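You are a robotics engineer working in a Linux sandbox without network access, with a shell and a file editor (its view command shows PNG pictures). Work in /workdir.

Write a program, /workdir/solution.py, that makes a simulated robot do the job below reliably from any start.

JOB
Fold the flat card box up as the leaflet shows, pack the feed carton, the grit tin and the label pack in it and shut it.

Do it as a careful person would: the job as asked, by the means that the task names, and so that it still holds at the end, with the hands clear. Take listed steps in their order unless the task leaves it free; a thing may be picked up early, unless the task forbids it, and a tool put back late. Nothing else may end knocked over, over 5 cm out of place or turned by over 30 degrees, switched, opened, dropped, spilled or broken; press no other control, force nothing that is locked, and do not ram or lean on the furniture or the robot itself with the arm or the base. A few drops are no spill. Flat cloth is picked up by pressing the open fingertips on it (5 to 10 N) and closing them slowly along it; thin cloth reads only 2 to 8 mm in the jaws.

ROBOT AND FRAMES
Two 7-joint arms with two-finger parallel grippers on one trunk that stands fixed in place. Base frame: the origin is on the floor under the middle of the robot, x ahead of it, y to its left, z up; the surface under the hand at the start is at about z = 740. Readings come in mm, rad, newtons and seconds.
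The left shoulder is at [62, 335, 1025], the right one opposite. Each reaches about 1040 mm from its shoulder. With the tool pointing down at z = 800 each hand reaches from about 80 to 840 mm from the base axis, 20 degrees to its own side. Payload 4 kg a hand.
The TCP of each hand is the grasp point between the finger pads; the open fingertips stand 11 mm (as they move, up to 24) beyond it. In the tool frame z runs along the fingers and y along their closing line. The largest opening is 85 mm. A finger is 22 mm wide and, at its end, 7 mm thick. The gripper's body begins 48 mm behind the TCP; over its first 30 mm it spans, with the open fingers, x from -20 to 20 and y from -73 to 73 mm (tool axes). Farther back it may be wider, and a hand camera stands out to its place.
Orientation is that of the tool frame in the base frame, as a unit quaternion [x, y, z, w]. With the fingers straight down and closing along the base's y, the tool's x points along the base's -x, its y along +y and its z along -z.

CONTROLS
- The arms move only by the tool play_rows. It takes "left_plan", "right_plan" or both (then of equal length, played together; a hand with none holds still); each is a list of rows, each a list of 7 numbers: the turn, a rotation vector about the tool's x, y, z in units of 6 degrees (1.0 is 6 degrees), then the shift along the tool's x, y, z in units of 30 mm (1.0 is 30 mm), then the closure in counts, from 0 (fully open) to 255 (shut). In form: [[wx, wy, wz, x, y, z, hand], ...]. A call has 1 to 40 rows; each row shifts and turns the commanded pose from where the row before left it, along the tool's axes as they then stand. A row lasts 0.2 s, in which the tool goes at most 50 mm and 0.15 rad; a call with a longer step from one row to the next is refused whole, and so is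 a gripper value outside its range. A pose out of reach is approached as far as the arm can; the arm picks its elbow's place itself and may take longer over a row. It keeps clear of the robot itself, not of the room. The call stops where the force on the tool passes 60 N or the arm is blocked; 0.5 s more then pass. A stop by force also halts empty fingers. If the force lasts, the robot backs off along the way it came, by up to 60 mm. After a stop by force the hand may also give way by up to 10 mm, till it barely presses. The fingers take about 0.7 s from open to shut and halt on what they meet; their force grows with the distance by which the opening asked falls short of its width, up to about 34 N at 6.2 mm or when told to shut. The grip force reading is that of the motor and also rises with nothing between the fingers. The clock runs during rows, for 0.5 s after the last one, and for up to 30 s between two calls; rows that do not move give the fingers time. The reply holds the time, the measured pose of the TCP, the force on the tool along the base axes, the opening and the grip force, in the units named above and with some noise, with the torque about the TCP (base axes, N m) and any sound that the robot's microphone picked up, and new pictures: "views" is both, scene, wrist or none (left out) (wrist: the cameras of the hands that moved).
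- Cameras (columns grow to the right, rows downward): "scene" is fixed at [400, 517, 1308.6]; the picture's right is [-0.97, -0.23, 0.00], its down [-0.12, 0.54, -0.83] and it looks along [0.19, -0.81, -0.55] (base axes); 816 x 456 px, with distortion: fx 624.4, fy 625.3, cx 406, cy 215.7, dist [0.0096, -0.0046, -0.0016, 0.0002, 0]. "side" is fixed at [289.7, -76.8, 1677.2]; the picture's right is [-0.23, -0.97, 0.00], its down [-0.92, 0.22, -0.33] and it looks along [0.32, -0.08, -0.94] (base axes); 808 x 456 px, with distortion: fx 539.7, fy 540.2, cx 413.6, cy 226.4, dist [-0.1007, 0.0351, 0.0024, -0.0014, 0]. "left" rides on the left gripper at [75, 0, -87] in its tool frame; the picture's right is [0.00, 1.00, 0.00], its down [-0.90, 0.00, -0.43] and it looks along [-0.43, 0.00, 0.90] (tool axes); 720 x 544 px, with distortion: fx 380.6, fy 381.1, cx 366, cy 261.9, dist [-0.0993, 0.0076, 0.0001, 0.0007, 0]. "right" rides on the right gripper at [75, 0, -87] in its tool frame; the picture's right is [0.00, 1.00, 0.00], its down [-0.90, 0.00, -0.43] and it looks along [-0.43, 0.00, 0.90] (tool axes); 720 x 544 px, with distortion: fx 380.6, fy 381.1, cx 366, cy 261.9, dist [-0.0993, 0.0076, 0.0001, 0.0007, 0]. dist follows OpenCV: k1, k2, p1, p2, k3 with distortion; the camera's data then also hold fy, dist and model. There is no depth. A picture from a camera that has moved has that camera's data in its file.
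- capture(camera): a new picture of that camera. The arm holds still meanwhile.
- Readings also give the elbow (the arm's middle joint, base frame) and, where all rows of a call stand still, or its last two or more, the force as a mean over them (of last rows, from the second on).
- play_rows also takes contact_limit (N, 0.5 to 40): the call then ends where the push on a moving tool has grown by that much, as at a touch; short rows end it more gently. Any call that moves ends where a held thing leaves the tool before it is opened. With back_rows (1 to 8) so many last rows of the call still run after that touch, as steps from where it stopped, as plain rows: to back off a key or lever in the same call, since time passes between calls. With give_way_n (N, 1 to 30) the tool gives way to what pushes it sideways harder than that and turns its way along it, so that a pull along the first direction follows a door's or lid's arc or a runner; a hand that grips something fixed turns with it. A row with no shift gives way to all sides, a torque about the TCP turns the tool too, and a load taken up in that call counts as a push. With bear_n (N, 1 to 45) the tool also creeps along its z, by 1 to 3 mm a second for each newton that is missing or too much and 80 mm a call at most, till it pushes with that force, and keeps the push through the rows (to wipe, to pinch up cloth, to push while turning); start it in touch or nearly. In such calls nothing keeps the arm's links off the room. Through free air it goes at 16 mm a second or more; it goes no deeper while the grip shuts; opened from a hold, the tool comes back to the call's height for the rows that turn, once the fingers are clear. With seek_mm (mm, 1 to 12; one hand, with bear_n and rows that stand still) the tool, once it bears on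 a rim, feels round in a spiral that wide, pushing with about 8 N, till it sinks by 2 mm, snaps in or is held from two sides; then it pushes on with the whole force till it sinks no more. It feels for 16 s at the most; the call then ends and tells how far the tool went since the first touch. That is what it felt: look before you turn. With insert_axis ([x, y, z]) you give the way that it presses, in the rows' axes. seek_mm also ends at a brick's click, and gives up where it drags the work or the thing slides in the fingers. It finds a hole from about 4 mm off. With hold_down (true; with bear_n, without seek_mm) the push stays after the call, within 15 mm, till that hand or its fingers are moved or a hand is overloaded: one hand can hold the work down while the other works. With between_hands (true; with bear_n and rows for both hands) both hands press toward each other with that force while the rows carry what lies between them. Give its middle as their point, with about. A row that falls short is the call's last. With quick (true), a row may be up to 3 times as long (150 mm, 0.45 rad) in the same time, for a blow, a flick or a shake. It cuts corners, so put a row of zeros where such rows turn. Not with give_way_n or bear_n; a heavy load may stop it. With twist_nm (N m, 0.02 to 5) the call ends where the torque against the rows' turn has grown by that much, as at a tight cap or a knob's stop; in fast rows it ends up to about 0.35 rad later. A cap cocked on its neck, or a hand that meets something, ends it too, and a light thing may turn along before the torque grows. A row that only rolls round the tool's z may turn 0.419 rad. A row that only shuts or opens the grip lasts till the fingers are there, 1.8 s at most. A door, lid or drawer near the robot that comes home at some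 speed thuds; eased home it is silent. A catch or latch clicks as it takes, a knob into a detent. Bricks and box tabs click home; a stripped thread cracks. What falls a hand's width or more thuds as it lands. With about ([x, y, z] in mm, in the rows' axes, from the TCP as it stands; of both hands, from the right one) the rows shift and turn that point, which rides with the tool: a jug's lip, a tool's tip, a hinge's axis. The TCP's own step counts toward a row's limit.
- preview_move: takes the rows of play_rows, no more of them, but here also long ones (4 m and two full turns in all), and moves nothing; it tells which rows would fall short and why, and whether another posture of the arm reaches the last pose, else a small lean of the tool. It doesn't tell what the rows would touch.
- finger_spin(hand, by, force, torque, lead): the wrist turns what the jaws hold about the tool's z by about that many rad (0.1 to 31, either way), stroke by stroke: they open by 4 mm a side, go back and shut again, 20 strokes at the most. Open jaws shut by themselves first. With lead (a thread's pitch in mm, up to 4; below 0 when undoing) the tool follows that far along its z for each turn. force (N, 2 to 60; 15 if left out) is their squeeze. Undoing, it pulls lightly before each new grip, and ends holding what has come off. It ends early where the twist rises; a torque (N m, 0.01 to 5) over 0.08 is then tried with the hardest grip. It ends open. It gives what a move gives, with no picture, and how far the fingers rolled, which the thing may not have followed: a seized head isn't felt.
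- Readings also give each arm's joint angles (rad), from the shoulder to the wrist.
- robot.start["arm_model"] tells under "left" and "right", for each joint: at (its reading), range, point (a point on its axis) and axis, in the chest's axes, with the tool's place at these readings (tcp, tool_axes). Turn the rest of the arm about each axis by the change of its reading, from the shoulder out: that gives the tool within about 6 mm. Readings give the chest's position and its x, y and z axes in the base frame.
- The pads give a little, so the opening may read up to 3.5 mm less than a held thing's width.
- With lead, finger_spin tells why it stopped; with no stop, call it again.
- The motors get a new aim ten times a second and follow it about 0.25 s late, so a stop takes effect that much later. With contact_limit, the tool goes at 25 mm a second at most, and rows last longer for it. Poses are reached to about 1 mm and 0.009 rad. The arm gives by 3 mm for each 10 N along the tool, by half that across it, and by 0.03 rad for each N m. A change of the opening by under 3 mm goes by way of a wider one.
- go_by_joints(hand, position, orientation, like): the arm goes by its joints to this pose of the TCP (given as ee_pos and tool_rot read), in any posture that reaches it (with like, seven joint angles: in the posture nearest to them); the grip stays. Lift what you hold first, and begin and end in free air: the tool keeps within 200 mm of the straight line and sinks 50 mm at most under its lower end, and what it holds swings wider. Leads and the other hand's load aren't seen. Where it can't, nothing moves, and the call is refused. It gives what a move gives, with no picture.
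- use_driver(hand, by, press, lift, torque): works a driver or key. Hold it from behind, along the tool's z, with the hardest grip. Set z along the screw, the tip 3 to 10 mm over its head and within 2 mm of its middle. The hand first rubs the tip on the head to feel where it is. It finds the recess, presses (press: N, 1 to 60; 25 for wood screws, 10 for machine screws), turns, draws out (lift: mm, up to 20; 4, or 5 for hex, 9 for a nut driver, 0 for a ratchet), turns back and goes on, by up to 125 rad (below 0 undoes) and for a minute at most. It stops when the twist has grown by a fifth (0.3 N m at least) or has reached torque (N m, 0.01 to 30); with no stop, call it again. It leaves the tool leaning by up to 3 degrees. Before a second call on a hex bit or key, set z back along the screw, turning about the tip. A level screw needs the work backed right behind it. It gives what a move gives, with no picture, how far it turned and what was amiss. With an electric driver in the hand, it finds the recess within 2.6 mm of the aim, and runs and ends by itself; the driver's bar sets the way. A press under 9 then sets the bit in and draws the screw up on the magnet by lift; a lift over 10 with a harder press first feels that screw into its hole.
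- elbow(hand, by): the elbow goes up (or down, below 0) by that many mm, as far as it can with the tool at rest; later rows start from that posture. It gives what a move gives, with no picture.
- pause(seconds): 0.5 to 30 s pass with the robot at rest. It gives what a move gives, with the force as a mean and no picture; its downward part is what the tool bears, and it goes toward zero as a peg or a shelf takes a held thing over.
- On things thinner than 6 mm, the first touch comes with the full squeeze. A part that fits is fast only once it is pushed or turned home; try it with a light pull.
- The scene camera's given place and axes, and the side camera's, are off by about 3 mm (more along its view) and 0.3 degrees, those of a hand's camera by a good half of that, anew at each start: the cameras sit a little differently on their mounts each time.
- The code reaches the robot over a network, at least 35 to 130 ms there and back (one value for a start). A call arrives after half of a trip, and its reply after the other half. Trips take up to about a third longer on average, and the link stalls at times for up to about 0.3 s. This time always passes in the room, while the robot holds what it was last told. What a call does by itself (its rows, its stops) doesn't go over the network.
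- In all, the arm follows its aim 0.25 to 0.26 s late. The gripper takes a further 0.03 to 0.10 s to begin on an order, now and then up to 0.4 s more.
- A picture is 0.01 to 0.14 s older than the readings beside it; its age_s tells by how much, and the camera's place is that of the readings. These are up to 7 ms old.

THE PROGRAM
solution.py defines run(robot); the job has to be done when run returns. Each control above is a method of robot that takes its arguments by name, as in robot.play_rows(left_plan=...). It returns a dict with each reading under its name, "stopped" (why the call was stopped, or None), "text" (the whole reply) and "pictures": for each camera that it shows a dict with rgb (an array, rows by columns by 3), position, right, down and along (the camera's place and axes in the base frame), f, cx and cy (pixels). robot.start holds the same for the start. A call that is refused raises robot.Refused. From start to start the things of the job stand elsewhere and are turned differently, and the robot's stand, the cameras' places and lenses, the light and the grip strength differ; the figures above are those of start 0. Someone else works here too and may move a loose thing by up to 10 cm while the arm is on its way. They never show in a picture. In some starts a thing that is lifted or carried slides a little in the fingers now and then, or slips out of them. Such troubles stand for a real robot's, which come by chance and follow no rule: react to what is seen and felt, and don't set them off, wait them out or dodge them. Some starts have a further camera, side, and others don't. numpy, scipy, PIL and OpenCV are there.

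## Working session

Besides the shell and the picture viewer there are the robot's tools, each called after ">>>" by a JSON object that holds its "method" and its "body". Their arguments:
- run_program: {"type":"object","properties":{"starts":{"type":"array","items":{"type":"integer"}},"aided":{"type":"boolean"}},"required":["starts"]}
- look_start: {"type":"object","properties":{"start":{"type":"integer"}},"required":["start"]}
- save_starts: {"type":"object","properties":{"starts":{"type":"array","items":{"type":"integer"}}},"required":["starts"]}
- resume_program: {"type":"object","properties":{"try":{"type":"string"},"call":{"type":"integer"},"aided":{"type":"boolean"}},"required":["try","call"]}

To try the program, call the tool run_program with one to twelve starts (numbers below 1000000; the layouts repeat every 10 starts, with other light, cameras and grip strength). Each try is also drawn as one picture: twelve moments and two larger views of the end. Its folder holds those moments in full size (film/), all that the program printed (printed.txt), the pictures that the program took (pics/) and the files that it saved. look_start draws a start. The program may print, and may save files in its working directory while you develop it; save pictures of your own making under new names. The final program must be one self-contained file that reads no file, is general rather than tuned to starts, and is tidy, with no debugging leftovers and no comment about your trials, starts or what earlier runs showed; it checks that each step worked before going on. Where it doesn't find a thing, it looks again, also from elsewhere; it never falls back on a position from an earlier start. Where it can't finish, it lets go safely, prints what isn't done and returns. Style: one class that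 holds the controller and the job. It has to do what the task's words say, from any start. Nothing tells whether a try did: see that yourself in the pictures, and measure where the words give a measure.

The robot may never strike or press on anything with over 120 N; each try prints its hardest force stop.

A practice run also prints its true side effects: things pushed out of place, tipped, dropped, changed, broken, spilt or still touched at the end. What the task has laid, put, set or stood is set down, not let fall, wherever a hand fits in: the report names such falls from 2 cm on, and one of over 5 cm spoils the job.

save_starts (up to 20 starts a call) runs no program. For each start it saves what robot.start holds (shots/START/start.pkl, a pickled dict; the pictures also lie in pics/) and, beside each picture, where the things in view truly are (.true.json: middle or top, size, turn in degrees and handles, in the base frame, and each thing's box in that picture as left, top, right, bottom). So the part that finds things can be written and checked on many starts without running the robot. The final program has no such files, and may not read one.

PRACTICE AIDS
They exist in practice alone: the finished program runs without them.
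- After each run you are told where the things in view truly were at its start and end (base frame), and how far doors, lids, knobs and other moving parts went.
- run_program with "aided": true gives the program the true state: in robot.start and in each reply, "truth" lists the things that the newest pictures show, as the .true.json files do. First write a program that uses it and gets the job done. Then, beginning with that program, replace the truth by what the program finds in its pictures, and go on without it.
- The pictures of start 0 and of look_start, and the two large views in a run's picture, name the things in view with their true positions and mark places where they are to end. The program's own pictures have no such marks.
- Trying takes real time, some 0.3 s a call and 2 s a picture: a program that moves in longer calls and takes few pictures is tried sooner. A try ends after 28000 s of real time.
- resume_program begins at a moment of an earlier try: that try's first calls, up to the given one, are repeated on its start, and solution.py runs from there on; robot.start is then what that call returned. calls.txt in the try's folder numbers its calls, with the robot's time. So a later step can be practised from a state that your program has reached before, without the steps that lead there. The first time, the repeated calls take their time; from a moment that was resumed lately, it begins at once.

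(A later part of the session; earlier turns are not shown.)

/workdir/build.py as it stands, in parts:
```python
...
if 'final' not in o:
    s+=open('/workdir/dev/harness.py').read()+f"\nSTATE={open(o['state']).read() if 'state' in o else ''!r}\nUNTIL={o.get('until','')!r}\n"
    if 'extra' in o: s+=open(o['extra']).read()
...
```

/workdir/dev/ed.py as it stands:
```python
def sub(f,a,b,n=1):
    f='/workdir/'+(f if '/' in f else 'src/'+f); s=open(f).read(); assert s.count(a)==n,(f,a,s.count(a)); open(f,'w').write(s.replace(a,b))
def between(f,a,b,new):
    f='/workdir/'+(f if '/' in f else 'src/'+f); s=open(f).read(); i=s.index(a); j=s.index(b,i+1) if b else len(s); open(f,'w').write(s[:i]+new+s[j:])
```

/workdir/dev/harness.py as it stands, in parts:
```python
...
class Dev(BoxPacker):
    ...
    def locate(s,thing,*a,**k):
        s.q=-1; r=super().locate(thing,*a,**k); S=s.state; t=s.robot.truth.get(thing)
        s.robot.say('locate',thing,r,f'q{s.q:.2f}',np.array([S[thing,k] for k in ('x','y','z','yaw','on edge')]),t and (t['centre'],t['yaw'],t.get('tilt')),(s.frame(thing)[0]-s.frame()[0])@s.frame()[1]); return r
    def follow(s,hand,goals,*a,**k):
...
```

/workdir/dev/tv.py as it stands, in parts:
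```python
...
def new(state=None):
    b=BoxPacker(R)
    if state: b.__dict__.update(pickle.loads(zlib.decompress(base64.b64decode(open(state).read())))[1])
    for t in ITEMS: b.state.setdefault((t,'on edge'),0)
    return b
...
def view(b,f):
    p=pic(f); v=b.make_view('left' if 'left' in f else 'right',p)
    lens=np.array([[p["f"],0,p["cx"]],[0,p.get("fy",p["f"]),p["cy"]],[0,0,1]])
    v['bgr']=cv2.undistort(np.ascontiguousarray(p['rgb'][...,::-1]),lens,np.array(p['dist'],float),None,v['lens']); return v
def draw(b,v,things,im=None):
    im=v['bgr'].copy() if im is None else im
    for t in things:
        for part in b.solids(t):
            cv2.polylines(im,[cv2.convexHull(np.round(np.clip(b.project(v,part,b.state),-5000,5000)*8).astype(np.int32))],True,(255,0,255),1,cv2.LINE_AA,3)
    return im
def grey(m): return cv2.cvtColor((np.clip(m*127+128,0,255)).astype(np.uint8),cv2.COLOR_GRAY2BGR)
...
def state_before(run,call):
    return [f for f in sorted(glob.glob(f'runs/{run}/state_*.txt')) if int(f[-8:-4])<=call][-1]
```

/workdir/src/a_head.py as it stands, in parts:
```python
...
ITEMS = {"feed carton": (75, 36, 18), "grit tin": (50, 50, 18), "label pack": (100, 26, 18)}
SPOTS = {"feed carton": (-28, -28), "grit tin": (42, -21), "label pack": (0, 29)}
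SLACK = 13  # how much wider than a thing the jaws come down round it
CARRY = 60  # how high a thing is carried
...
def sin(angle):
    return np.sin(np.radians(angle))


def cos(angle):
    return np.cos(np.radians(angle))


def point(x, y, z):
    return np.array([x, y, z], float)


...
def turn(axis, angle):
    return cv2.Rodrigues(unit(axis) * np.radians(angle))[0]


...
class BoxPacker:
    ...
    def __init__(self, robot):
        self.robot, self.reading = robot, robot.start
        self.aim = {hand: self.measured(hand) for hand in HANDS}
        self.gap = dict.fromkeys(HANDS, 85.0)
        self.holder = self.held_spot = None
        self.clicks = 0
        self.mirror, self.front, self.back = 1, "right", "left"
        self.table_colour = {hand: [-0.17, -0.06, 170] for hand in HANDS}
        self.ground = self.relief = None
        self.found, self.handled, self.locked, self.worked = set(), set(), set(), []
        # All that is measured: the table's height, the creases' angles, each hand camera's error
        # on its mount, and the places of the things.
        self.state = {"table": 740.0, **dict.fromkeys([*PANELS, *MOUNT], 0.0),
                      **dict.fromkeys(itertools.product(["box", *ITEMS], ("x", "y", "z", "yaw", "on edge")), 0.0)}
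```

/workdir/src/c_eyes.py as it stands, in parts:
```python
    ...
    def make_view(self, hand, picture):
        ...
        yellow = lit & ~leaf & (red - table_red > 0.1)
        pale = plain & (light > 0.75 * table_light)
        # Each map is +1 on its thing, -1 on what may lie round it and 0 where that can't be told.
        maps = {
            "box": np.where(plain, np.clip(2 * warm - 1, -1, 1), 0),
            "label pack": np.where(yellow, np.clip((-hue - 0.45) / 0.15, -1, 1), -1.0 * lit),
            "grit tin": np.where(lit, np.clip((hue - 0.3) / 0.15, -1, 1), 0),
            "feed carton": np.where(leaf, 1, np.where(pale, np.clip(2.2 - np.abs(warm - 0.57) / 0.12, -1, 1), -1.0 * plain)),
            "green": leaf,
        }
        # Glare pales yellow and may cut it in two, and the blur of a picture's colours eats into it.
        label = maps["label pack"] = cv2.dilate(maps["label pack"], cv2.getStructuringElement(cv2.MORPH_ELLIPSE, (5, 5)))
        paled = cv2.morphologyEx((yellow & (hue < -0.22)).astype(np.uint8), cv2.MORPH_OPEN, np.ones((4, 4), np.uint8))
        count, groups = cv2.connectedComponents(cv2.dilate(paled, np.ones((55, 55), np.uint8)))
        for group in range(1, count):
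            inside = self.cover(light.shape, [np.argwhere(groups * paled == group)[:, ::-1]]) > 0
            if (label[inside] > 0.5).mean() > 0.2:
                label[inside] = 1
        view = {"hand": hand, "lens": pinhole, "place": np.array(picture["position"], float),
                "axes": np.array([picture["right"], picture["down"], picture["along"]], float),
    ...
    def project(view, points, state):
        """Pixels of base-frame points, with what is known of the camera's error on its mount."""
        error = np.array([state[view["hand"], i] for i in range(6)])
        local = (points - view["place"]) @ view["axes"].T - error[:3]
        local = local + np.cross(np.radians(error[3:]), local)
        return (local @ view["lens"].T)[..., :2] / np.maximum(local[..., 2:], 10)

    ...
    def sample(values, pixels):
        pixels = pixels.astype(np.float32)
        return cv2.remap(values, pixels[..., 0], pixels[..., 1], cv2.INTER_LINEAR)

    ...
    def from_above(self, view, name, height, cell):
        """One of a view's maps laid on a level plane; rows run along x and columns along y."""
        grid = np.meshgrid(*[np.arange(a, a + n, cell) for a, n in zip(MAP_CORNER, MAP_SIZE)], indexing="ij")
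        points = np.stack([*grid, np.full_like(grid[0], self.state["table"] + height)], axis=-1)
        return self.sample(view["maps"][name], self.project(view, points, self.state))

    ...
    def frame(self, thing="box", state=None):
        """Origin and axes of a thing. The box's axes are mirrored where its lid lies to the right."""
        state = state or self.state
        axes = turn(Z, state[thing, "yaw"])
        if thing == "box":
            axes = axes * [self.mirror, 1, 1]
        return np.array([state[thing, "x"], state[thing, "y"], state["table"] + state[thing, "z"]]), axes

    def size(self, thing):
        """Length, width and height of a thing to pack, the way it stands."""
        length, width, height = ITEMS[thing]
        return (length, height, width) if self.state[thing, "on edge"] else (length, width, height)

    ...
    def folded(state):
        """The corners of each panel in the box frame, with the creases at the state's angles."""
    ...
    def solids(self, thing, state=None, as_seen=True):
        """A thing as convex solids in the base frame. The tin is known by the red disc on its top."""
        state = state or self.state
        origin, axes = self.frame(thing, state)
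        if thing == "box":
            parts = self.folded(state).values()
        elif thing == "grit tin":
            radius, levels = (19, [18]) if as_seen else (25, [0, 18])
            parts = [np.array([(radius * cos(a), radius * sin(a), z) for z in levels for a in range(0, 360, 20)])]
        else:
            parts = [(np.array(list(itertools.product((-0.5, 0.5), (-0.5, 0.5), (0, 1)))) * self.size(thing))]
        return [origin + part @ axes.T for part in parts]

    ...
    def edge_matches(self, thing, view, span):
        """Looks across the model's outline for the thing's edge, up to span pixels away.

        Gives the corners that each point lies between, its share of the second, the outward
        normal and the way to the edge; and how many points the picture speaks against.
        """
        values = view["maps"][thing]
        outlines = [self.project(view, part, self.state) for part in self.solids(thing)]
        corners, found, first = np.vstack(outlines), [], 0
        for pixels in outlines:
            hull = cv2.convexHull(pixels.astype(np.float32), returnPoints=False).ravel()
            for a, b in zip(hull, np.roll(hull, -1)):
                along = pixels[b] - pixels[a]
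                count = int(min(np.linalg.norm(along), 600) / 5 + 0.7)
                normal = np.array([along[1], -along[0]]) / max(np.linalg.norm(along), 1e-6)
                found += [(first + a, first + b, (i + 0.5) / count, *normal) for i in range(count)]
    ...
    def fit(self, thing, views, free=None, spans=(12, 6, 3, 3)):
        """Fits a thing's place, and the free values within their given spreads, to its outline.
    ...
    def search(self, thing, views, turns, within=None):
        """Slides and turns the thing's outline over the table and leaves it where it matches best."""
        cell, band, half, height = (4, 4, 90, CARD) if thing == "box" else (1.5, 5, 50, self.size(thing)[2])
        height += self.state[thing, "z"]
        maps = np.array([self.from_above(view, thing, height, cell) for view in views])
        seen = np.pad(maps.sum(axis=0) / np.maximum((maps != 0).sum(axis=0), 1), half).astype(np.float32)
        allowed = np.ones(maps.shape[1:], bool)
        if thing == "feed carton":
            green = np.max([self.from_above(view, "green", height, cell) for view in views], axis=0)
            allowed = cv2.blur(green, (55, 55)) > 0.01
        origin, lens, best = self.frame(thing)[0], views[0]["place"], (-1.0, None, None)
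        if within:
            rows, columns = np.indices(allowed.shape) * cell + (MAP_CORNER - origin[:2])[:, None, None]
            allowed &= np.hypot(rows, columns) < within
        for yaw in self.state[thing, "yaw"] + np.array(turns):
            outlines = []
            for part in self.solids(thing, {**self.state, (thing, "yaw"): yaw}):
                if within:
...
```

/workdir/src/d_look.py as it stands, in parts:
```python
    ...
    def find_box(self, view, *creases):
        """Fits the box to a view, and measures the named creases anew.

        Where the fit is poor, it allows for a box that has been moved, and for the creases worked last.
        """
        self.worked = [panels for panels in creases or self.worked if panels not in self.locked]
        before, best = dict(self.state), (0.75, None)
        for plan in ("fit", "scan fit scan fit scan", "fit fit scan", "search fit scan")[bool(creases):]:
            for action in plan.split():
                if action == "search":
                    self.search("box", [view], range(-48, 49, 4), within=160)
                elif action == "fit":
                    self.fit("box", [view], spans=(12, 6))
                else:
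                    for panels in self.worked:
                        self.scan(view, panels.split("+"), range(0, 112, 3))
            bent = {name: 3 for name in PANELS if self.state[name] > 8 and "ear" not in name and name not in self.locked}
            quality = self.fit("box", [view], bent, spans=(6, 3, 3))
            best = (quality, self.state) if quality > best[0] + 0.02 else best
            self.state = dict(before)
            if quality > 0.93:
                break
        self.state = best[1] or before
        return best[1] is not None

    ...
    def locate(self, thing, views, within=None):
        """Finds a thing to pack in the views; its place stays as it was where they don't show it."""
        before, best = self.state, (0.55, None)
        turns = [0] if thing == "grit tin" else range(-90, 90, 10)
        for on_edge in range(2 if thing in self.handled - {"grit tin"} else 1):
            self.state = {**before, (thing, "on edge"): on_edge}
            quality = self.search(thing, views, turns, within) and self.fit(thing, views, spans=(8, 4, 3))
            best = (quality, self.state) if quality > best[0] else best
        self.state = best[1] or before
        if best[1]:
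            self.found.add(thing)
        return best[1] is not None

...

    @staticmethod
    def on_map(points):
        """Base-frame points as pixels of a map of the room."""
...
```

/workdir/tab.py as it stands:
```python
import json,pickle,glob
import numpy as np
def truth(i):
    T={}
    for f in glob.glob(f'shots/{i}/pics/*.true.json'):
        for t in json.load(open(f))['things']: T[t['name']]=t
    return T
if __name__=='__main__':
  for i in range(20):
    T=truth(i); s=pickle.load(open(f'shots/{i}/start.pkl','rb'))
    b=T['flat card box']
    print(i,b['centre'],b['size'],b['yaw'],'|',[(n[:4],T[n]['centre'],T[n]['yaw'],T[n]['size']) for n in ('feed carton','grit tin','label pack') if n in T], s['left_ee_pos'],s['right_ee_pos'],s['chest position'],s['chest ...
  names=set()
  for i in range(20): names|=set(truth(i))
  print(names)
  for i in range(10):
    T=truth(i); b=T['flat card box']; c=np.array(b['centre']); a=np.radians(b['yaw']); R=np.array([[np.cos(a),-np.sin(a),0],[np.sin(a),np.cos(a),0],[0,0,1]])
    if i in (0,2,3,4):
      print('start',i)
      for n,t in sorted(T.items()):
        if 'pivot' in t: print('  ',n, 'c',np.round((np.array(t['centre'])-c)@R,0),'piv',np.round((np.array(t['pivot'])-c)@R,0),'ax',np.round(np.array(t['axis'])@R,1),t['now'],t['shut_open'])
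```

```bash
cd /workdir && for s in 60 61 66 67 69; do echo $s; grep -n "locate grit" runs/058_start$s/log.txt | sed -n 1,30p | cut -c1-60 | awk '{print $1,$5,$6}' | tr '\n' ';'; echo; done; ls runs/058_start60/pics | sed -n 60,100p | tr '\n' ' '; cat dev/tv.py
```

```text
60
5:6 True q1.00;295:255 True q1.00;328:280 False q-1.00;331:282 True q1.00;350:301 True q0.58;354:303 False q-1.00;367:314 False q0.54;370:317 False q-1.00;373:320 False q0.44;376:323 False q0.50;379:326 False q-1.00;382:329 False q-1.00;391:338 True q0.58;395:340 False q-1.00;399:342 True q0.58;402:343 True q0.58;405:344 True q0.58;408:345 True q0.58;411:346 True q0.58;420:355 False q0.54;424:357 False q-1.00;428:359 True q0.58;431:360 True q0.58;434:361 True q0.58;437:362 True q0.58;440:363 True q0.58;469:387 False q0.54;489:404 False q0.54;546:446 False q0.54;576:468 True q0.58;
61
5:6 True q1.00;284:247 True q1.00;317:272 False q-1.00;320:274 True q1.00;339:293 False q0.44;343:295 False q-1.00;346:297 False q-1.00;348:299 False q-1.00;351:302 False q0.50;354:305 False q-1.00;357:308 False q0.50;360:311 False q-1.00;363:314 False q0.00;372:323 False q0.44;376:325 False q-1.00;379:327 False q-1.00;381:329 False q-1.00;384:332 False q0.50;387:335 False q-1.00;390:338 False q0.50;393:341 False q-1.00;396:344 False q0.00;405:353 False q0.50;409:355 False q-1.00;412:357 False q-1.00;414:359 False q-1.00;417:362 False q0.44;420:365 False q-1.00;423:368 False q0.53;426:371 False q-1.00;
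66
5:6 True q1.00;280:242 True q1.00;301:259 True q1.00;334:284 False q-1.00;337:286 True q1.00;356:305 False q0.00;360:307 False q-1.00;363:309 False q-1.00;366:312 False q-1.00;369:315 False q0.00;372:318 False q-1.00;375:321 False q0.50;378:324 False q-1.00;381:327 False q-1.00;390:336 False q0.00;394:338 False q-1.00;397:340 False q-1.00;400:343 False q-1.00;403:346 False q0.00;406:349 False q-1.00;409:352 False q0.00;412:355 False q-1.00;415:358 False q0.00;424:367 False q0.00;428:369 False q-1.00;431:371 False q-1.00;434:374 False q-1.00;437:377 False q0.00;440:380 False q-1.00;443:383 False q0.00;
67
5:6 True q1.00;267:231 True q1.00;319:272 False q-1.00;322:274 True q1.00;341:293 False q0.00;345:295 False q-1.00;348:297 False q-1.00;351:300 False q-1.00;354:303 False q0.00;357:306 False q-1.00;360:309 False q0.50;363:312 False q-1.00;366:315 False q0.00;375:324 False q0.00;379:326 False q-1.00;382:328 False q-1.00;385:331 False q-1.00;388:334 False q0.00;391:337 False q-1.00;394:340 False q0.50;397:343 False q-1.00;400:346 False q0.00;409:355 False q0.44;413:357 False q-1.00;416:359 False q-1.00;419:362 False q-1.00;422:365 False q0.44;425:368 False q-1.00;428:371 False q0.50;431:374 False q-1.00;
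69
5:6 True q1.00;262:226 True q1.00;308:262 False q-1.00;311:264 True q1.00;330:283 False q0.50;334:285 False q-1.00;337:287 False q-1.00;340:290 True q0.56;343:291 True q0.56;346:292 True q0.56;349:293 True q0.56;352:294 True q0.56;361:303 False q0.50;365:305 False q-1.00;369:307 True q0.56;372:308 False q0.50;375:311 False q-1.00;378:314 False q0.00;381:317 False q0.50;384:320 False q-1.00;387:323 False q0.00;396:332 True q0.56;400:334 False q-1.00;404:336 False q0.50;407:339 False q-1.00;410:342 False q-1.00;413:345 False q0.50;416:348 False q-1.00;419:351 False q0.00;450:377 False q0.50;
185_right.png 194_right.json 194_right.png 195_right.json 195_right.png 199_left.json 199_left.png 207_left.json 207_left.png 208_left.json 208_left.png 217_left.json 217_left.png 220_right.json 220_right.png 226_left.json 226_left.png 242_left.json 242_left.png 243_left.json 243_left.png 257_left.json 257_left.png 258_left.json 258_left.png 272_left.json 272_left.png 275_left.json 275_left.png 277_left.json 277_left.png 285_side.json 285_side.png 286_side.json 286_side.png 292_left.json 292_left.png 295_right.json 295_right.png 297_left.json 297_left.png import sys,pickle,time,json,glob,base64,zlib; sys.path.insert(0,'.')
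from tab import truth
exec(''.join(open(f).read() for f in sorted(glob.glob('src/*.py'))))
np.set_printoptions(precision=1,suppress=True,linewidth=200)
class R:
    start=pickle.load(open('shots/1/start.pkl','rb'))
def new(state=None):
    b=BoxPacker(R)
    if state: b.__dict__.update(pickle.loads(zlib.decompress(base64.b64decode(open(state).read())))[1])
    for t in ITEMS: b.state.setdefault((t,'on edge'),0)
    return b
def pic(f):
    p=json.load(open(f.replace('.png','.json'))); p=p.get('camera',p) if isinstance(p.get('camera'),dict) else p
    p['rgb']=cv2.imread(f)[...,::-1].copy(); return p
def view(b,f):
    p=pic(f); v=b.make_view('left' if 'left' in f else 'right',p)
    lens=np.array([[p["f"],0,p["cx"]],[0,p.get("fy",p["f"]),p["cy"]],[0,0,1]])
    v['bgr']=cv2.undistort(np.ascontiguousarray(p['rgb'][...,::-1]),lens,np.array(p['dist'],float),None,v['lens']); return v
def draw(b,v,things,im=None):
    im=v['bgr'].copy() if im is None else im
    for t in things:
        for part in b.solids(t):
            cv2.polylines(im,[cv2.convexHull(np.round(np.clip(b.project(v,part,b.state),-5000,5000)*8).astype(np.int32))],True,(255,0,255),1,cv2.LINE_AA,3)
    return im
def grey(m): return cv2.cvtColor((np.clip(m*127+128,0,255)).astype(np.uint8),cv2.COLOR_GRAY2BGR)
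def picmap(run):
    calls=[int(l.split()[0]) for l in open(f'runs/{run}/calls.txt') if l.strip().endswith('capture')]
    fs=[f for f in sorted(glob.glob(f'runs/{run}/pics/*.png')) if '/000_' not in f]
    assert len(calls)==len(fs),(len(calls),len(fs))
    return dict(zip(calls,fs))
def state_before(run,call):
    return [f for f in sorted(glob.glob(f'runs/{run}/state_*.txt')) if int(f[-8:-4])<=call][-1]
```

```bash
cd /workdir && cat > dev/sheet.py <<'E'
import sys,glob,cv2,numpy as np
# sheet.py out cols scale run:call[:x,y,w,h] ...
def picmap(run):
    calls=[int(l.split()[0]) for l in open(f'runs/{run}/calls.txt') if l.strip().endswith('capture')]
    fs=[f for f in sorted(glob.glob(f'runs/{run}/pics/*.png')) if '/000_' not in f]
    return dict(zip(calls,fs))
out,cols,sc=sys.argv[1],int(sys.argv[2]),float(sys.argv[3]); ims=[]
for a in sys.argv[4:]:
    a=a.split(':'); m=picmap(a[0]); c=min(m,key=lambda k:abs(k-int(a[1]))); im=cv2.imread(m[c])
    if len(a)>2: x,y,w,h=map(int,a[2].split(',')); im=im[y:y+h,x:x+w]
    im=cv2.resize(im,(int(720*sc),int(544*sc)),interpolation=cv2.INTER_AREA); cv2.putText(im,f"{a[0][4:]} {c} {m[c].split('/')[-1][:-4]}",(4,14),0,0.45,(0,0,255),1); ims.append(im)
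while len(ims)%cols: ims.append(ims[0]*0)
cv2.imwrite(out,np.vstack([np.hstack(ims[i:i+cols]) for i in range(0,len(ims),cols)]))
E
python3 dev/sheet.py pics/s.png 3 0.75 058_start60:301 058_start60:340 058_start61:295 058_start66:307 058_start67:293 058_start69:285
```

```text
(no output)
```

View /workdir/pics/s.png

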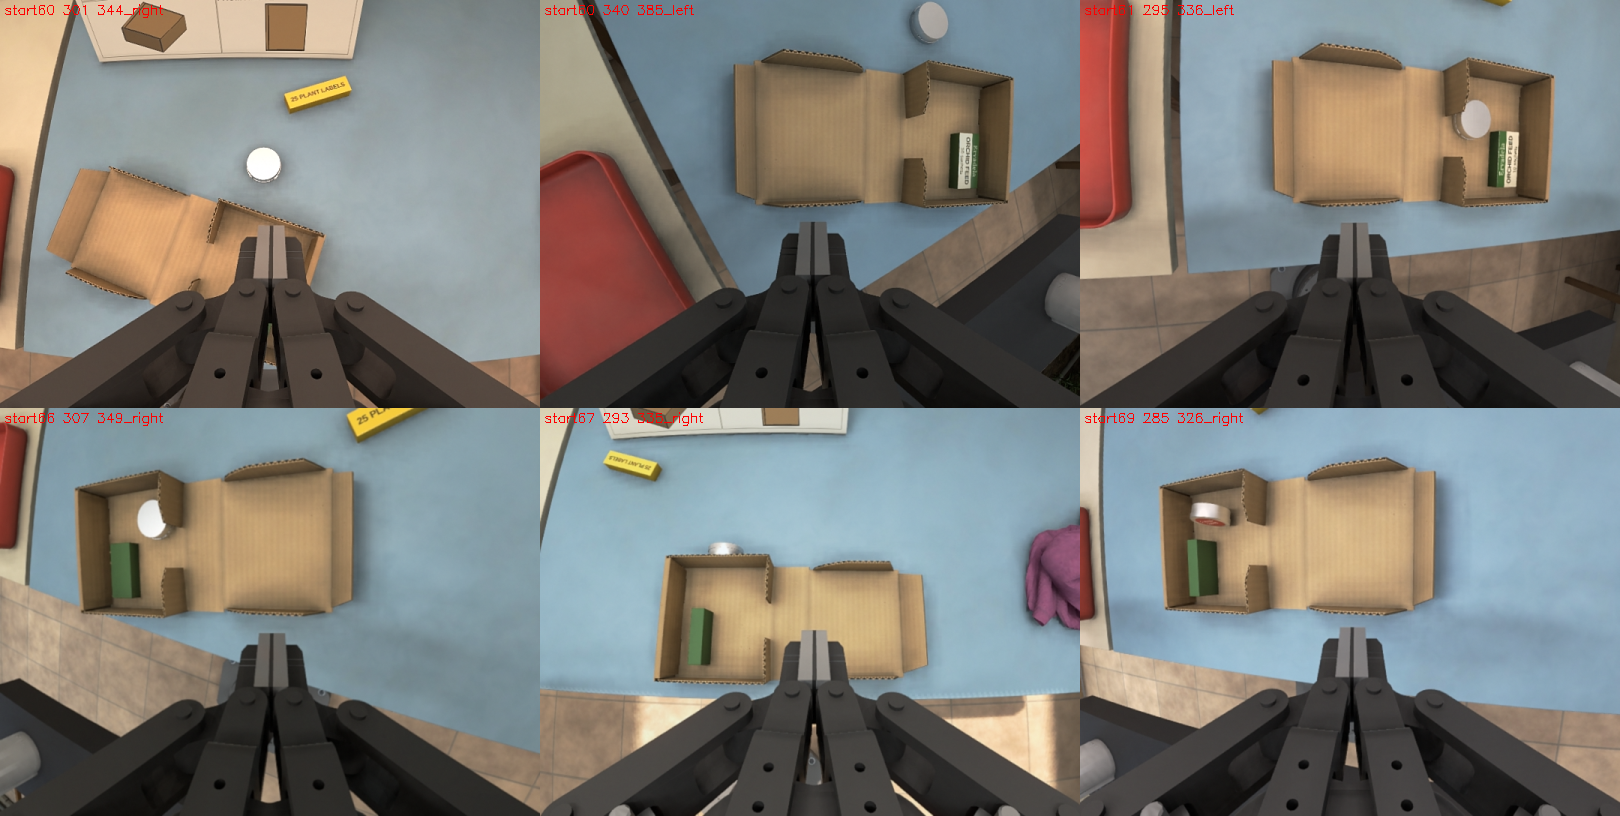

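```bash
cd /workdir && cat > dev/drops.py <<'E'
exec(open('dev/tv.py').read())
import re
def drops(pattern='058_*'):
    """(run, thing, call, true box-frame centre, yaw, tilt, state file, pictures of the next attempt)"""
    for d in sorted(glob.glob('runs/'+pattern)):
        run=d[5:]; P=open(d+'/printed.txt').read(); pm=picmap(run); L=open(d+'/log.txt').read().split('\n')
        for m in re.finditer(r'DROP (\w+ \w+) \(array\(\[(.*?)\]\), np.float64\((.*?)\), (\d+)\)\n.*\n +at call (\d+)',P):
            call=int(m[5]); fs=[(c,f) for c,f in pm.items() if c>call and ('left' in f or 'right' in f)]
            box=[l for l in L if ' look ' in l and int(l.split()[0])>call][0]
            box=np.array(re.search(r'\[(.*?)\]',box)[1].split(),float)
            yield run,m[1],call,np.array(m[2].split(','),float),float(m[3]),int(m[4]),state_before(run,call),fs[:5],box
def load(st,box):
    b=new(st); b.state.update(zip([('box',k) for k in ('x','y','yaw')],box)); return b
if __name__=='__main__':
    for run,thing,call,c,yaw,tilt,st,fs,box in drops():
        if thing!='grit tin' : continue
        b=load(st,box); O,A=b.frame()
        for cl,f in fs[:3]:
            v=view(b,f); rgb=cv2.GaussianBlur(v['bgr'][...,::-1].astype(np.float32),(0,0),.7); tr,tg,tl=b.table_colour[v['hand']]
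            red,green=np.moveaxis(-np.diff(np.log(rgb+8),axis=2),2,0); warm=(red-tr+green-tg)/.7; hue=red-tr-green+tg; light=rgb.max(axis=2)/tl
            def at(p):
                px=b.project(v,O+A@p,b.state)[None,None]
                return np.array([b.sample(m.astype(np.float32),px)[0,0] for m in (warm,hue,light)])
            np.set_printoptions(precision=2)
            top=c+[0,0,25 if 60<tilt<120 else 9]
            print(run[4:],tilt,cl,'top',at(top if tilt else top+[22,0,0]),'side',at(c+[-25,0,0]),'card',at(point(0,180,3)),'tab',np.round([tr,tg,tl],2))
E
python3 dev/drops.py
```

```text
start60 180 298 top [0.47 0.09 1.19] side [0.22 0.06 0.71] card [ 1.03 -0.02  1.12] tab [ -0.18  -0.09 154.17]
start60 180 301 top [0.13 0.05 1.55] side [0.15 0.05 0.91] card [ 1.03 -0.03  1.39] tab [ -0.07  -0.01 164.33]
start60 180 303 top [0.48 0.08 1.22] side [0.28 0.06 0.7 ] card [ 1.03 -0.03  1.11] tab [ -0.18  -0.09 160.71]
start61 180 290 top [0.4  0.08 1.42] side [0.86 0.03 0.89] card [ 1.05 -0.04  1.19] tab [ -0.13  -0.06 163.42]
start61 180 293 top [0.36 0.07 1.47] side [0.7  0.04 1.  ] card [ 1.04 -0.04  1.19] tab [ -0.16  -0.09 173.77]
start61 180 295 top [0.4  0.09 1.14] side [0.78 0.04 0.9 ] card [ 1.05 -0.04  1.18] tab [ -0.13  -0.06 172.96]
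start62 0 463 top [0.5  0.12 1.09] side [0.01 0.01 0.6 ] card [ 1.01 -0.07  1.16] tab [ -0.15  -0.04 176.61]
start62 0 466 top [0.54 0.14 1.09] side [0.   0.01 0.64] card [ 1.01 -0.08  1.35] tab [ -0.1   -0.01 185.84]
start62 0 468 top [0. 0. 0.] side [0.   0.02 0.67] card [ 1.   -0.08  1.3 ] tab [ -0.09  -0.01 183.22]
start63 0 291 top [0.56 0.15 1.15] side [0.04 0.01 0.69] card [0. 0. 0.] tab [ -0.16  -0.08 153.72]
start63 0 294 top [0.51 0.14 1.15] side [-0.02 -0.01  0.66] card [ 1.02 -0.01  1.09] tab [ -0.21  -0.1  145.53]
start63 0 296 top [0.33 0.08 1.14] side [-0.   0.   0.8] card [ 1.   -0.02  1.11] tab [ -0.2   -0.1  157.64]
start64 0 265 top [0.44 0.11 1.21] side [0.44 0.05 0.65] card [ 1.05 -0.04  1.13] tab [ -0.19  -0.07 163.98]
start64 0 268 top [0.42 0.1  1.27] side [0.33 0.04 0.64] card [ 1.04 -0.04  1.14] tab [ -0.18  -0.08 178.73]
start64 0 270 top [0.34 0.06 1.16] side [0.66 0.04 0.76] card [ 1.05 -0.04  1.11] tab [ -0.19  -0.07 160.66]
start65 0 276 top [0.42 0.07 1.09] side [ 1.05 -0.06  0.56] card [ 1.03 -0.02  1.19] tab [ -0.13  -0.07 160.16]
start65 0 279 top [0.35 0.06 1.12] side [ 1.05 -0.03  0.68] card [ 1.04 -0.04  1.28] tab [ -0.11  -0.06 165.53]
start65 0 281 top [0.41 0.06 1.05] side [ 1.08 -0.06  0.53] card [ 1.04 -0.03  1.23] tab [ -0.13  -0.07 154.68]
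start66 180 302 top [0.34 0.07 1.47] side [0.61 0.07 1.09] card [ 1.05 -0.03  1.21] tab [ -0.15  -0.05 173.75]
start66 180 305 top [0.35 0.09 1.46] side [0.64 0.06 0.95] card [ 1.04 -0.02  1.22] tab [ -0.16  -0.05 161.54]
start66 180 307 top [0.31 0.09 1.45] side [0.56 0.06 1.01] card [ 1.02 -0.03  1.2 ] tab [ -0.16  -0.05 164.83]
start67 91 290 top [0.4  0.1  1.06] side [0.93 0.04 0.83] card [0. 0. 0.] tab [ -0.15  -0.06 207.34]
start67 91 293 top [0.35 0.09 1.26] side [0.96 0.03 0.79] card [ 1.02 -0.07  1.1 ] tab [ -0.18  -0.07 192.51]
start67 91 295 top [0.43 0.1  1.05] side [0.92 0.02 0.74] card [ 1.01 -0.07  1.1 ] tab [ -0.18  -0.07 188.24]
start68 0 477 top [0.33 0.07 0.95] side [0.04 0.01 0.67] card [0. 0. 0.] tab [ -0.16  -0.06 181.63]
start68 0 480 top [0.37 0.07 1.12] side [0.12 0.03 0.7 ] card [ 1.   -0.01  0.98] tab [ -0.19  -0.08 165.52]
start68 0 482 top [0.3  0.05 0.95] side [0.05 0.01 0.77] card [ 1.05 -0.03  1.1 ] tab [ -0.19  -0.08 172.65]
start69 83 280 top [0.45 0.11 1.21] side [1.   0.01 0.92] card [0. 0. 0.] tab [ -0.18  -0.09 192.19]
start69 83 283 top [0.4  0.07 1.29] side [0.98 0.   0.85] card [ 1.02 -0.05  1.14] tab [ -0.17  -0.1  198.34]
start69 83 285 top [0.5  0.1  0.95] side [0.95 0.02 0.75] card [ 1.02 -0.06  1.13] tab [ -0.18  -0.1  192.94]
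```

```bash
cd /workdir && cp -r src keep/src_058 && python3 - <<'E'
exec(open('dev/ed.py').read())
sub('a_head.py','''SLACK = 13 ''','''UPRIGHT, ON_EDGE, UPSIDE_DOWN = range(3)  # the ways a thing may stand
SLACK = 13 ''')
sub('a_head.py','''self.found, self.handled, self.locked, self.worked = set(), set(), set(), []''',
'''self.locked, self.worked = set(), []
        self.found, self.strayed, self.laid = set(), set(), set()
        self.retry = 0''')
sub('a_head.py','''("x", "y", "z", "yaw", "on edge")''','''("x", "y", "z", "yaw", "tilt", "stance")''')
sub('c_eyes.py','''            "green": leaf,
''','''            "green": leaf,
            "metal": np.where(plain, np.clip(np.min([(hue - 0.03) / 0.03, (0.7 - warm) / 0.1,
                                                     (light / table_light - 0.9) / 0.1], axis=0), -1, 1), -1.0 * lit),
''')
sub('c_eyes.py','''        axes = turn(Z, state[thing, "yaw"])
''','''        axes = turn(Z, state[thing, "yaw"]) @ turn(Y, state[thing, "tilt"])
''')
sub('c_eyes.py','''if self.state[thing, "on edge"] else''','''if self.state[thing, "stance"] == ON_EDGE else''')
between('c_eyes.py','''        """A thing as convex solids''','''        else:
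            parts = [(np.array(list''','''        """A thing as convex solids in the base frame. Of the shiny tin, only what faces up can be made out."""
        state = state or self.state
        origin, axes = self.frame(thing, state)
        if thing == "box":
            parts = self.folded(state).values()
        elif thing == "grit tin" and state[thing, "stance"] == ON_EDGE:
            arc = range(-50, 51, 20) if as_seen else range(0, 360, 20)
            parts = [np.array([(25 * sin(a), y, 25 + 25 * cos(a)) for y in (-9, 9) for a in arc])]
        elif thing == "grit tin":
            radius, levels = (19 if state[thing, "stance"] == UPRIGHT else 24, [18]) if as_seen else (25, [0, 18])
            parts = [np.array([(radius * cos(a), radius * sin(a), z) for z in levels for a in range(0, 360, 20)])]
''')
sub('c_eyes.py','''    @staticmethod
    def cover(shape, outlines):''','''    def colour(self, thing):
        """The name of the map that shows a thing the way it stands."""
        return "metal" if thing == "grit tin" and self.state[thing, "stance"] != UPRIGHT else thing

    def walls_before(self, thing, view):
        """The outlines of the box's panels that stand between a camera and a thing."""
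        ends = np.array([view["place"], self.solids(thing)[0].mean(axis=0)])
        return [self.project(view, part, self.state) for part in self.solids("box")
                if thing != "box" and np.prod((ends - part[0]) @ np.cross(part[1] - part[0], part[2] - part[0])) < 0]

    @staticmethod
    def cover(shape, outlines):''')
sub('c_eyes.py','''        values = view["maps"][thing]
''','''        values = view["maps"][self.colour(thing)]
        if thing in self.strayed:
            values = values * (1 - self.cover(values.shape, self.walls_before(thing, view)))
''')
sub('c_eyes.py','''for part in self.solids("box")
                if thing != "box" and np.prod(''','''for part in self.solids("box")
                if np.prod(''')
sub('c_eyes.py','''self.from_above(view, thing, height, cell) for view in views])
        seen''','''self.from_above(view, self.colour(thing), height, cell) for view in views])
        seen''')
sub('c_eyes.py','''        allowed = np.ones(maps.shape[1:], bool)
''','''        allowed = np.ones(maps.shape[1:], bool)
        if self.ground is not None:
            allowed = cv2.resize(self.ground.astype(np.uint8), allowed.shape[::-1]) > 0
''')
sub('c_eyes.py','''allowed = cv2.blur(green, (55, 55)) > 0.01''','''allowed &= cv2.blur(green, (55, 55)) > 0.01''')
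between('d_look.py','''        before, best = self.state, (0.55, None)''','''        self.state = best[1] or before
        if best[1]:''','''        before, best, strayed = self.state, (0.55, None), thing in self.strayed
        guesses, free = [{}], {}
        if strayed:
            ways = ([(stance, 1) for stance in (UPRIGHT, UPSIDE_DOWN, ON_EDGE)] if thing == "grit tin"
                    else itertools.product((UPRIGHT, ON_EDGE), (1, 21)))
            guesses += [{(thing, "stance"): stance, (thing, "z"): z, (thing, "tilt"): 0} for stance, z in ways]
            free = {(thing, "z"): 5, (thing, "tilt"): 8}
        for guess in guesses:
            self.state = {**before, **guess}
            is_round = thing == "grit tin" and self.state[thing, "stance"] != ON_EDGE
            quality = (self.search(thing, views, [0] if is_round else range(-90, 90, 10), within)
                       and self.fit(thing, views, free, spans=(12, 8, 4, 3) if strayed else (8, 4, 3)))
            best = (quality, self.state) if quality > best[0] + 0.02 else best
''')
sub('dev/harness.py',"('x','y','z','yaw','on edge')","('x','y','z','yaw','tilt','stance')")
sub('dev/tv.py',"    for t in ITEMS: b.state.setdefault((t,'on edge'),0)","    for t in ['box',*ITEMS]: b.state.setdefault((t,'stance'),0); b.state.setdefault((t,'tilt'),0)")
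E
cat > dev/t_drop.py <<'E'
__name__='x'; exec(open('dev/drops.py').read())
from multiprocessing import Pool
def one(a):
    run,thing,call,c,yaw,tilt,st,fs,box=a
    b=load(st,box); O,A=b.frame(); b.strayed={thing}; b.state[thing,'z']=0
    vs=[view(b,f) for _,f in fs[:3]]; qs=[]; fit=b.fit
    def f(*a,**k):
        q=fit(*a,**k); qs.append((int(b.state[thing,'stance']),round(q,2))); return q
    b.fit=f; t=time.time()
    r=b.locate(thing,vs); o,ax=b.frame(thing); mid=(o+ax[:,2]*b.size(thing)[2]/2-O)@A
    ims=[]
    for v in vs:
        px=b.project(v,O+A@c,b.state).astype(int); im=draw(b,v,[thing]); m=grey(v['maps'][b.colour(thing)])
        ims+= [cv2.getRectSubPix(i,(130,130),tuple(map(float,px))) for i in (im,m)]
    return f"{run[9:]} {thing[:5]} t{tilt} {c} -> {r} st{b.state[thing,'stance']:.0f} err{mid-c} yaw{(b.state[thing,'yaw']-box[2]-yaw+90)%180-90:.0f} tilt{b.state[thing,'tilt']:.0f} {time.time()-t:.1f}s "+' '.join(f'{s}:{q}' for s,q in qs),np.hstack(ims),tilt or c[2]>10
import __main__; __main__.one=one; one.__module__='__main__'
with Pool(6) as p: R_=p.map(one,list(drops(sys.argv[1] if len(sys.argv)>1 else '058_*')))
for l,_,_ in R_: print(l)
ims=[i for _,i,k in R_ if k]; ims+=[ims[0]*0]*(len(ims)%2)
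cv2.imwrite('pics/s.png',np.vstack([np.hstack(ims[i:i+2]) for i in range(0,len(ims),2)]))
E
nproc; python3 dev/t_drop.py
```

```text
2
60 feed  t0 [118.6 275.    8.9] -> True st0 err[ 0.3 -0.7  0.3] yaw0 tilt1 14.1s 0:1.0 0:1.0 0:1.0 1:0.7
60 grit  t180 [153.5  34.9   8.9] -> True st2 err[-0.6  0.6  1.7] yaw23 tilt-1 5.1s 2:0.94
60 label t0 [254.7   6.3   8.9] -> True st0 err[-2.2 -0.   3.7] yaw-2 tilt-3 10.0s 0:1.0 0:1.0 0:1.0 1:0.75 1:0.69
61 feed  t0 [125.6  74.9   8.8] -> True st0 err[ 0.2 -1.4 -0.2] yaw1 tilt-1 14.1s 0:0.99 0:0.99 0:1.0
61 grit  t180 [22.2 30.9 11.8] -> True st2 err[ 0.6 -1.5 -0.4] yaw8 tilt-2 4.9s 2:1.0
61 label t23 [43.5 20.6 42.8] -> True st0 err[-0.8 -0.7  1.4] yaw-1 tilt15 8.0s 0:0.82
62 feed  t0 [  9.9 -40.1  11.9] -> True st0 err[0.5 0.  0.7] yaw0 tilt-0 7.9s 0:0.95 0:0.95 1:0.78
62 grit  t0 [190.7 -83.3   8.9] -> True st0 err[ 0.8  1.  -0.2] yaw8 tilt-3 4.8s 0:1.0 0:1.0 1:0.76
62 label t0 [203.4  49.8   8.9] -> True st0 err[ 0.3  0.7 -0.1] yaw-0 tilt-1 10.5s 0:1.0 0:1.0 0:1.0 1:0.95
63 feed  t0 [ 203.  -214.1    9. ] -> True st0 err[ 0.7 -0.6  0.1] yaw1 tilt1 13.8s 0:1.0 0:1.0
63 grit  t0 [ 147.4 -152.9    9. ] -> True st0 err[1.2 0.7 0.2] yaw-3 tilt-1 3.5s 0:1.0 0:1.0
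63 label t0 [266.7  60.7   9. ] -> True st0 err[ 0.8 -1.2  1.4] yaw-0 tilt0 6.6s 0:1.0 0:1.0 0:1.0 1:0.93 1:0.77
64 feed  t0 [214.3 257.3   8.7] -> True st0 err[-0.1 -0.6  0. ] yaw-1 tilt-2 12.7s 0:1.0 0:1.0 0:1.0 1:0.82
64 grit  t0 [133.9  12.4   8.7] -> True st0 err[-0.1 -0.4  0.3] yaw89 tilt-1 3.5s 0:1.0 0:1.0
64 label t0 [20.  -8.3 29.7] -> True st0 err[ 1.2 -0.2  1.6] yaw0 tilt-0 5.3s 0:0.95 0:0.95 0:0.94 1:0.64
65 feed  t0 [105.8 191.8   9.1] -> True st0 err[-0.1 -0.3  0.6] yaw-1 tilt2 14.7s 0:1.0 0:1.0 0:1.0 1:0.58
65 grit  t0 [115.   51.9   9.1] -> True st0 err[-0.6 -0.1  0.2] yaw-89 tilt-1 2.7s 0:1.0 0:1.0
65 label t0 [  62.9 -181.     9.1] -> True st0 err[-2.3 -0.   1.4] yaw-0 tilt-2 5.9s 0:1.0 0:1.0 0:1.0 1:0.63 1:0.63
66 feed  t180 [148.2 -77.9   8.9] -> True st0 err[1.  0.4 0. ] yaw1 tilt2 15.4s 0:1.0 0:1.0
66 grit  t180 [37.9 29.6 11.9] -> True st2 err[-0.6  0.7  0.1] yaw61 tilt-5 3.5s 2:0.99
66 label t90 [116.5 204.5  12.9] -> True st1 err[0.  1.  0.2] yaw-0 tilt-0 3.6s 0:0.93 0:0.93 0:0.88 1:1.0 1:1.0
67 feed  t90 [ 52.8 -88.3  18. ] -> True st1 err[ 0.9  0.9 -1. ] yaw1 tilt0 8.3s 1:0.63
67 grit  t91 [92.4  1.9 25. ] -> False st0 err[152.5  16.  -16. ] yaw-82 tilt0 5.9s 0:0.41 1:0.0
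67 label t30 [36.9  0.8 36. ] -> False st0 err[ 225.4 -180.6  -27. ] yaw54 tilt0 6.6s 
68 feed  t0 [ 10.6 -42.6  11.9] -> True st0 err[-0.7 -0.5 -1. ] yaw0 tilt-0 12.5s 0:1.0 0:1.0
68 grit  t0 [ 165.6 -160.4    8.9] -> True st0 err[-0.4  0.1 -1. ] yaw-24 tilt-2 1.8s 0:1.0 0:1.0
68 label t0 [ 261.9 -166.5    8.9] -> True st0 err[-2.3  1.1  0.6] yaw1 tilt-1 6.5s 0:1.0 0:1.0 0:1.0 1:0.99
69 feed  t90 [ 82.2 -93.3  17.8] -> True st1 err[-1.1 -0.8 -1.6] yaw-0 tilt-0 6.2s 1:0.79
69 grit  t83 [41.4 -4.1 26.8] -> True st1 err[ 3.   2.3 -5.5] yaw-4 tilt-1 3.8s 1:0.87
69 label t0 [138.1  76.4   8.8] -> True st0 err[-2.2 -0.8  1.2] yaw-1 tilt1 3.2s 0:1.0 0:1.0 0:1.0 1:0.68 1:0.58
```

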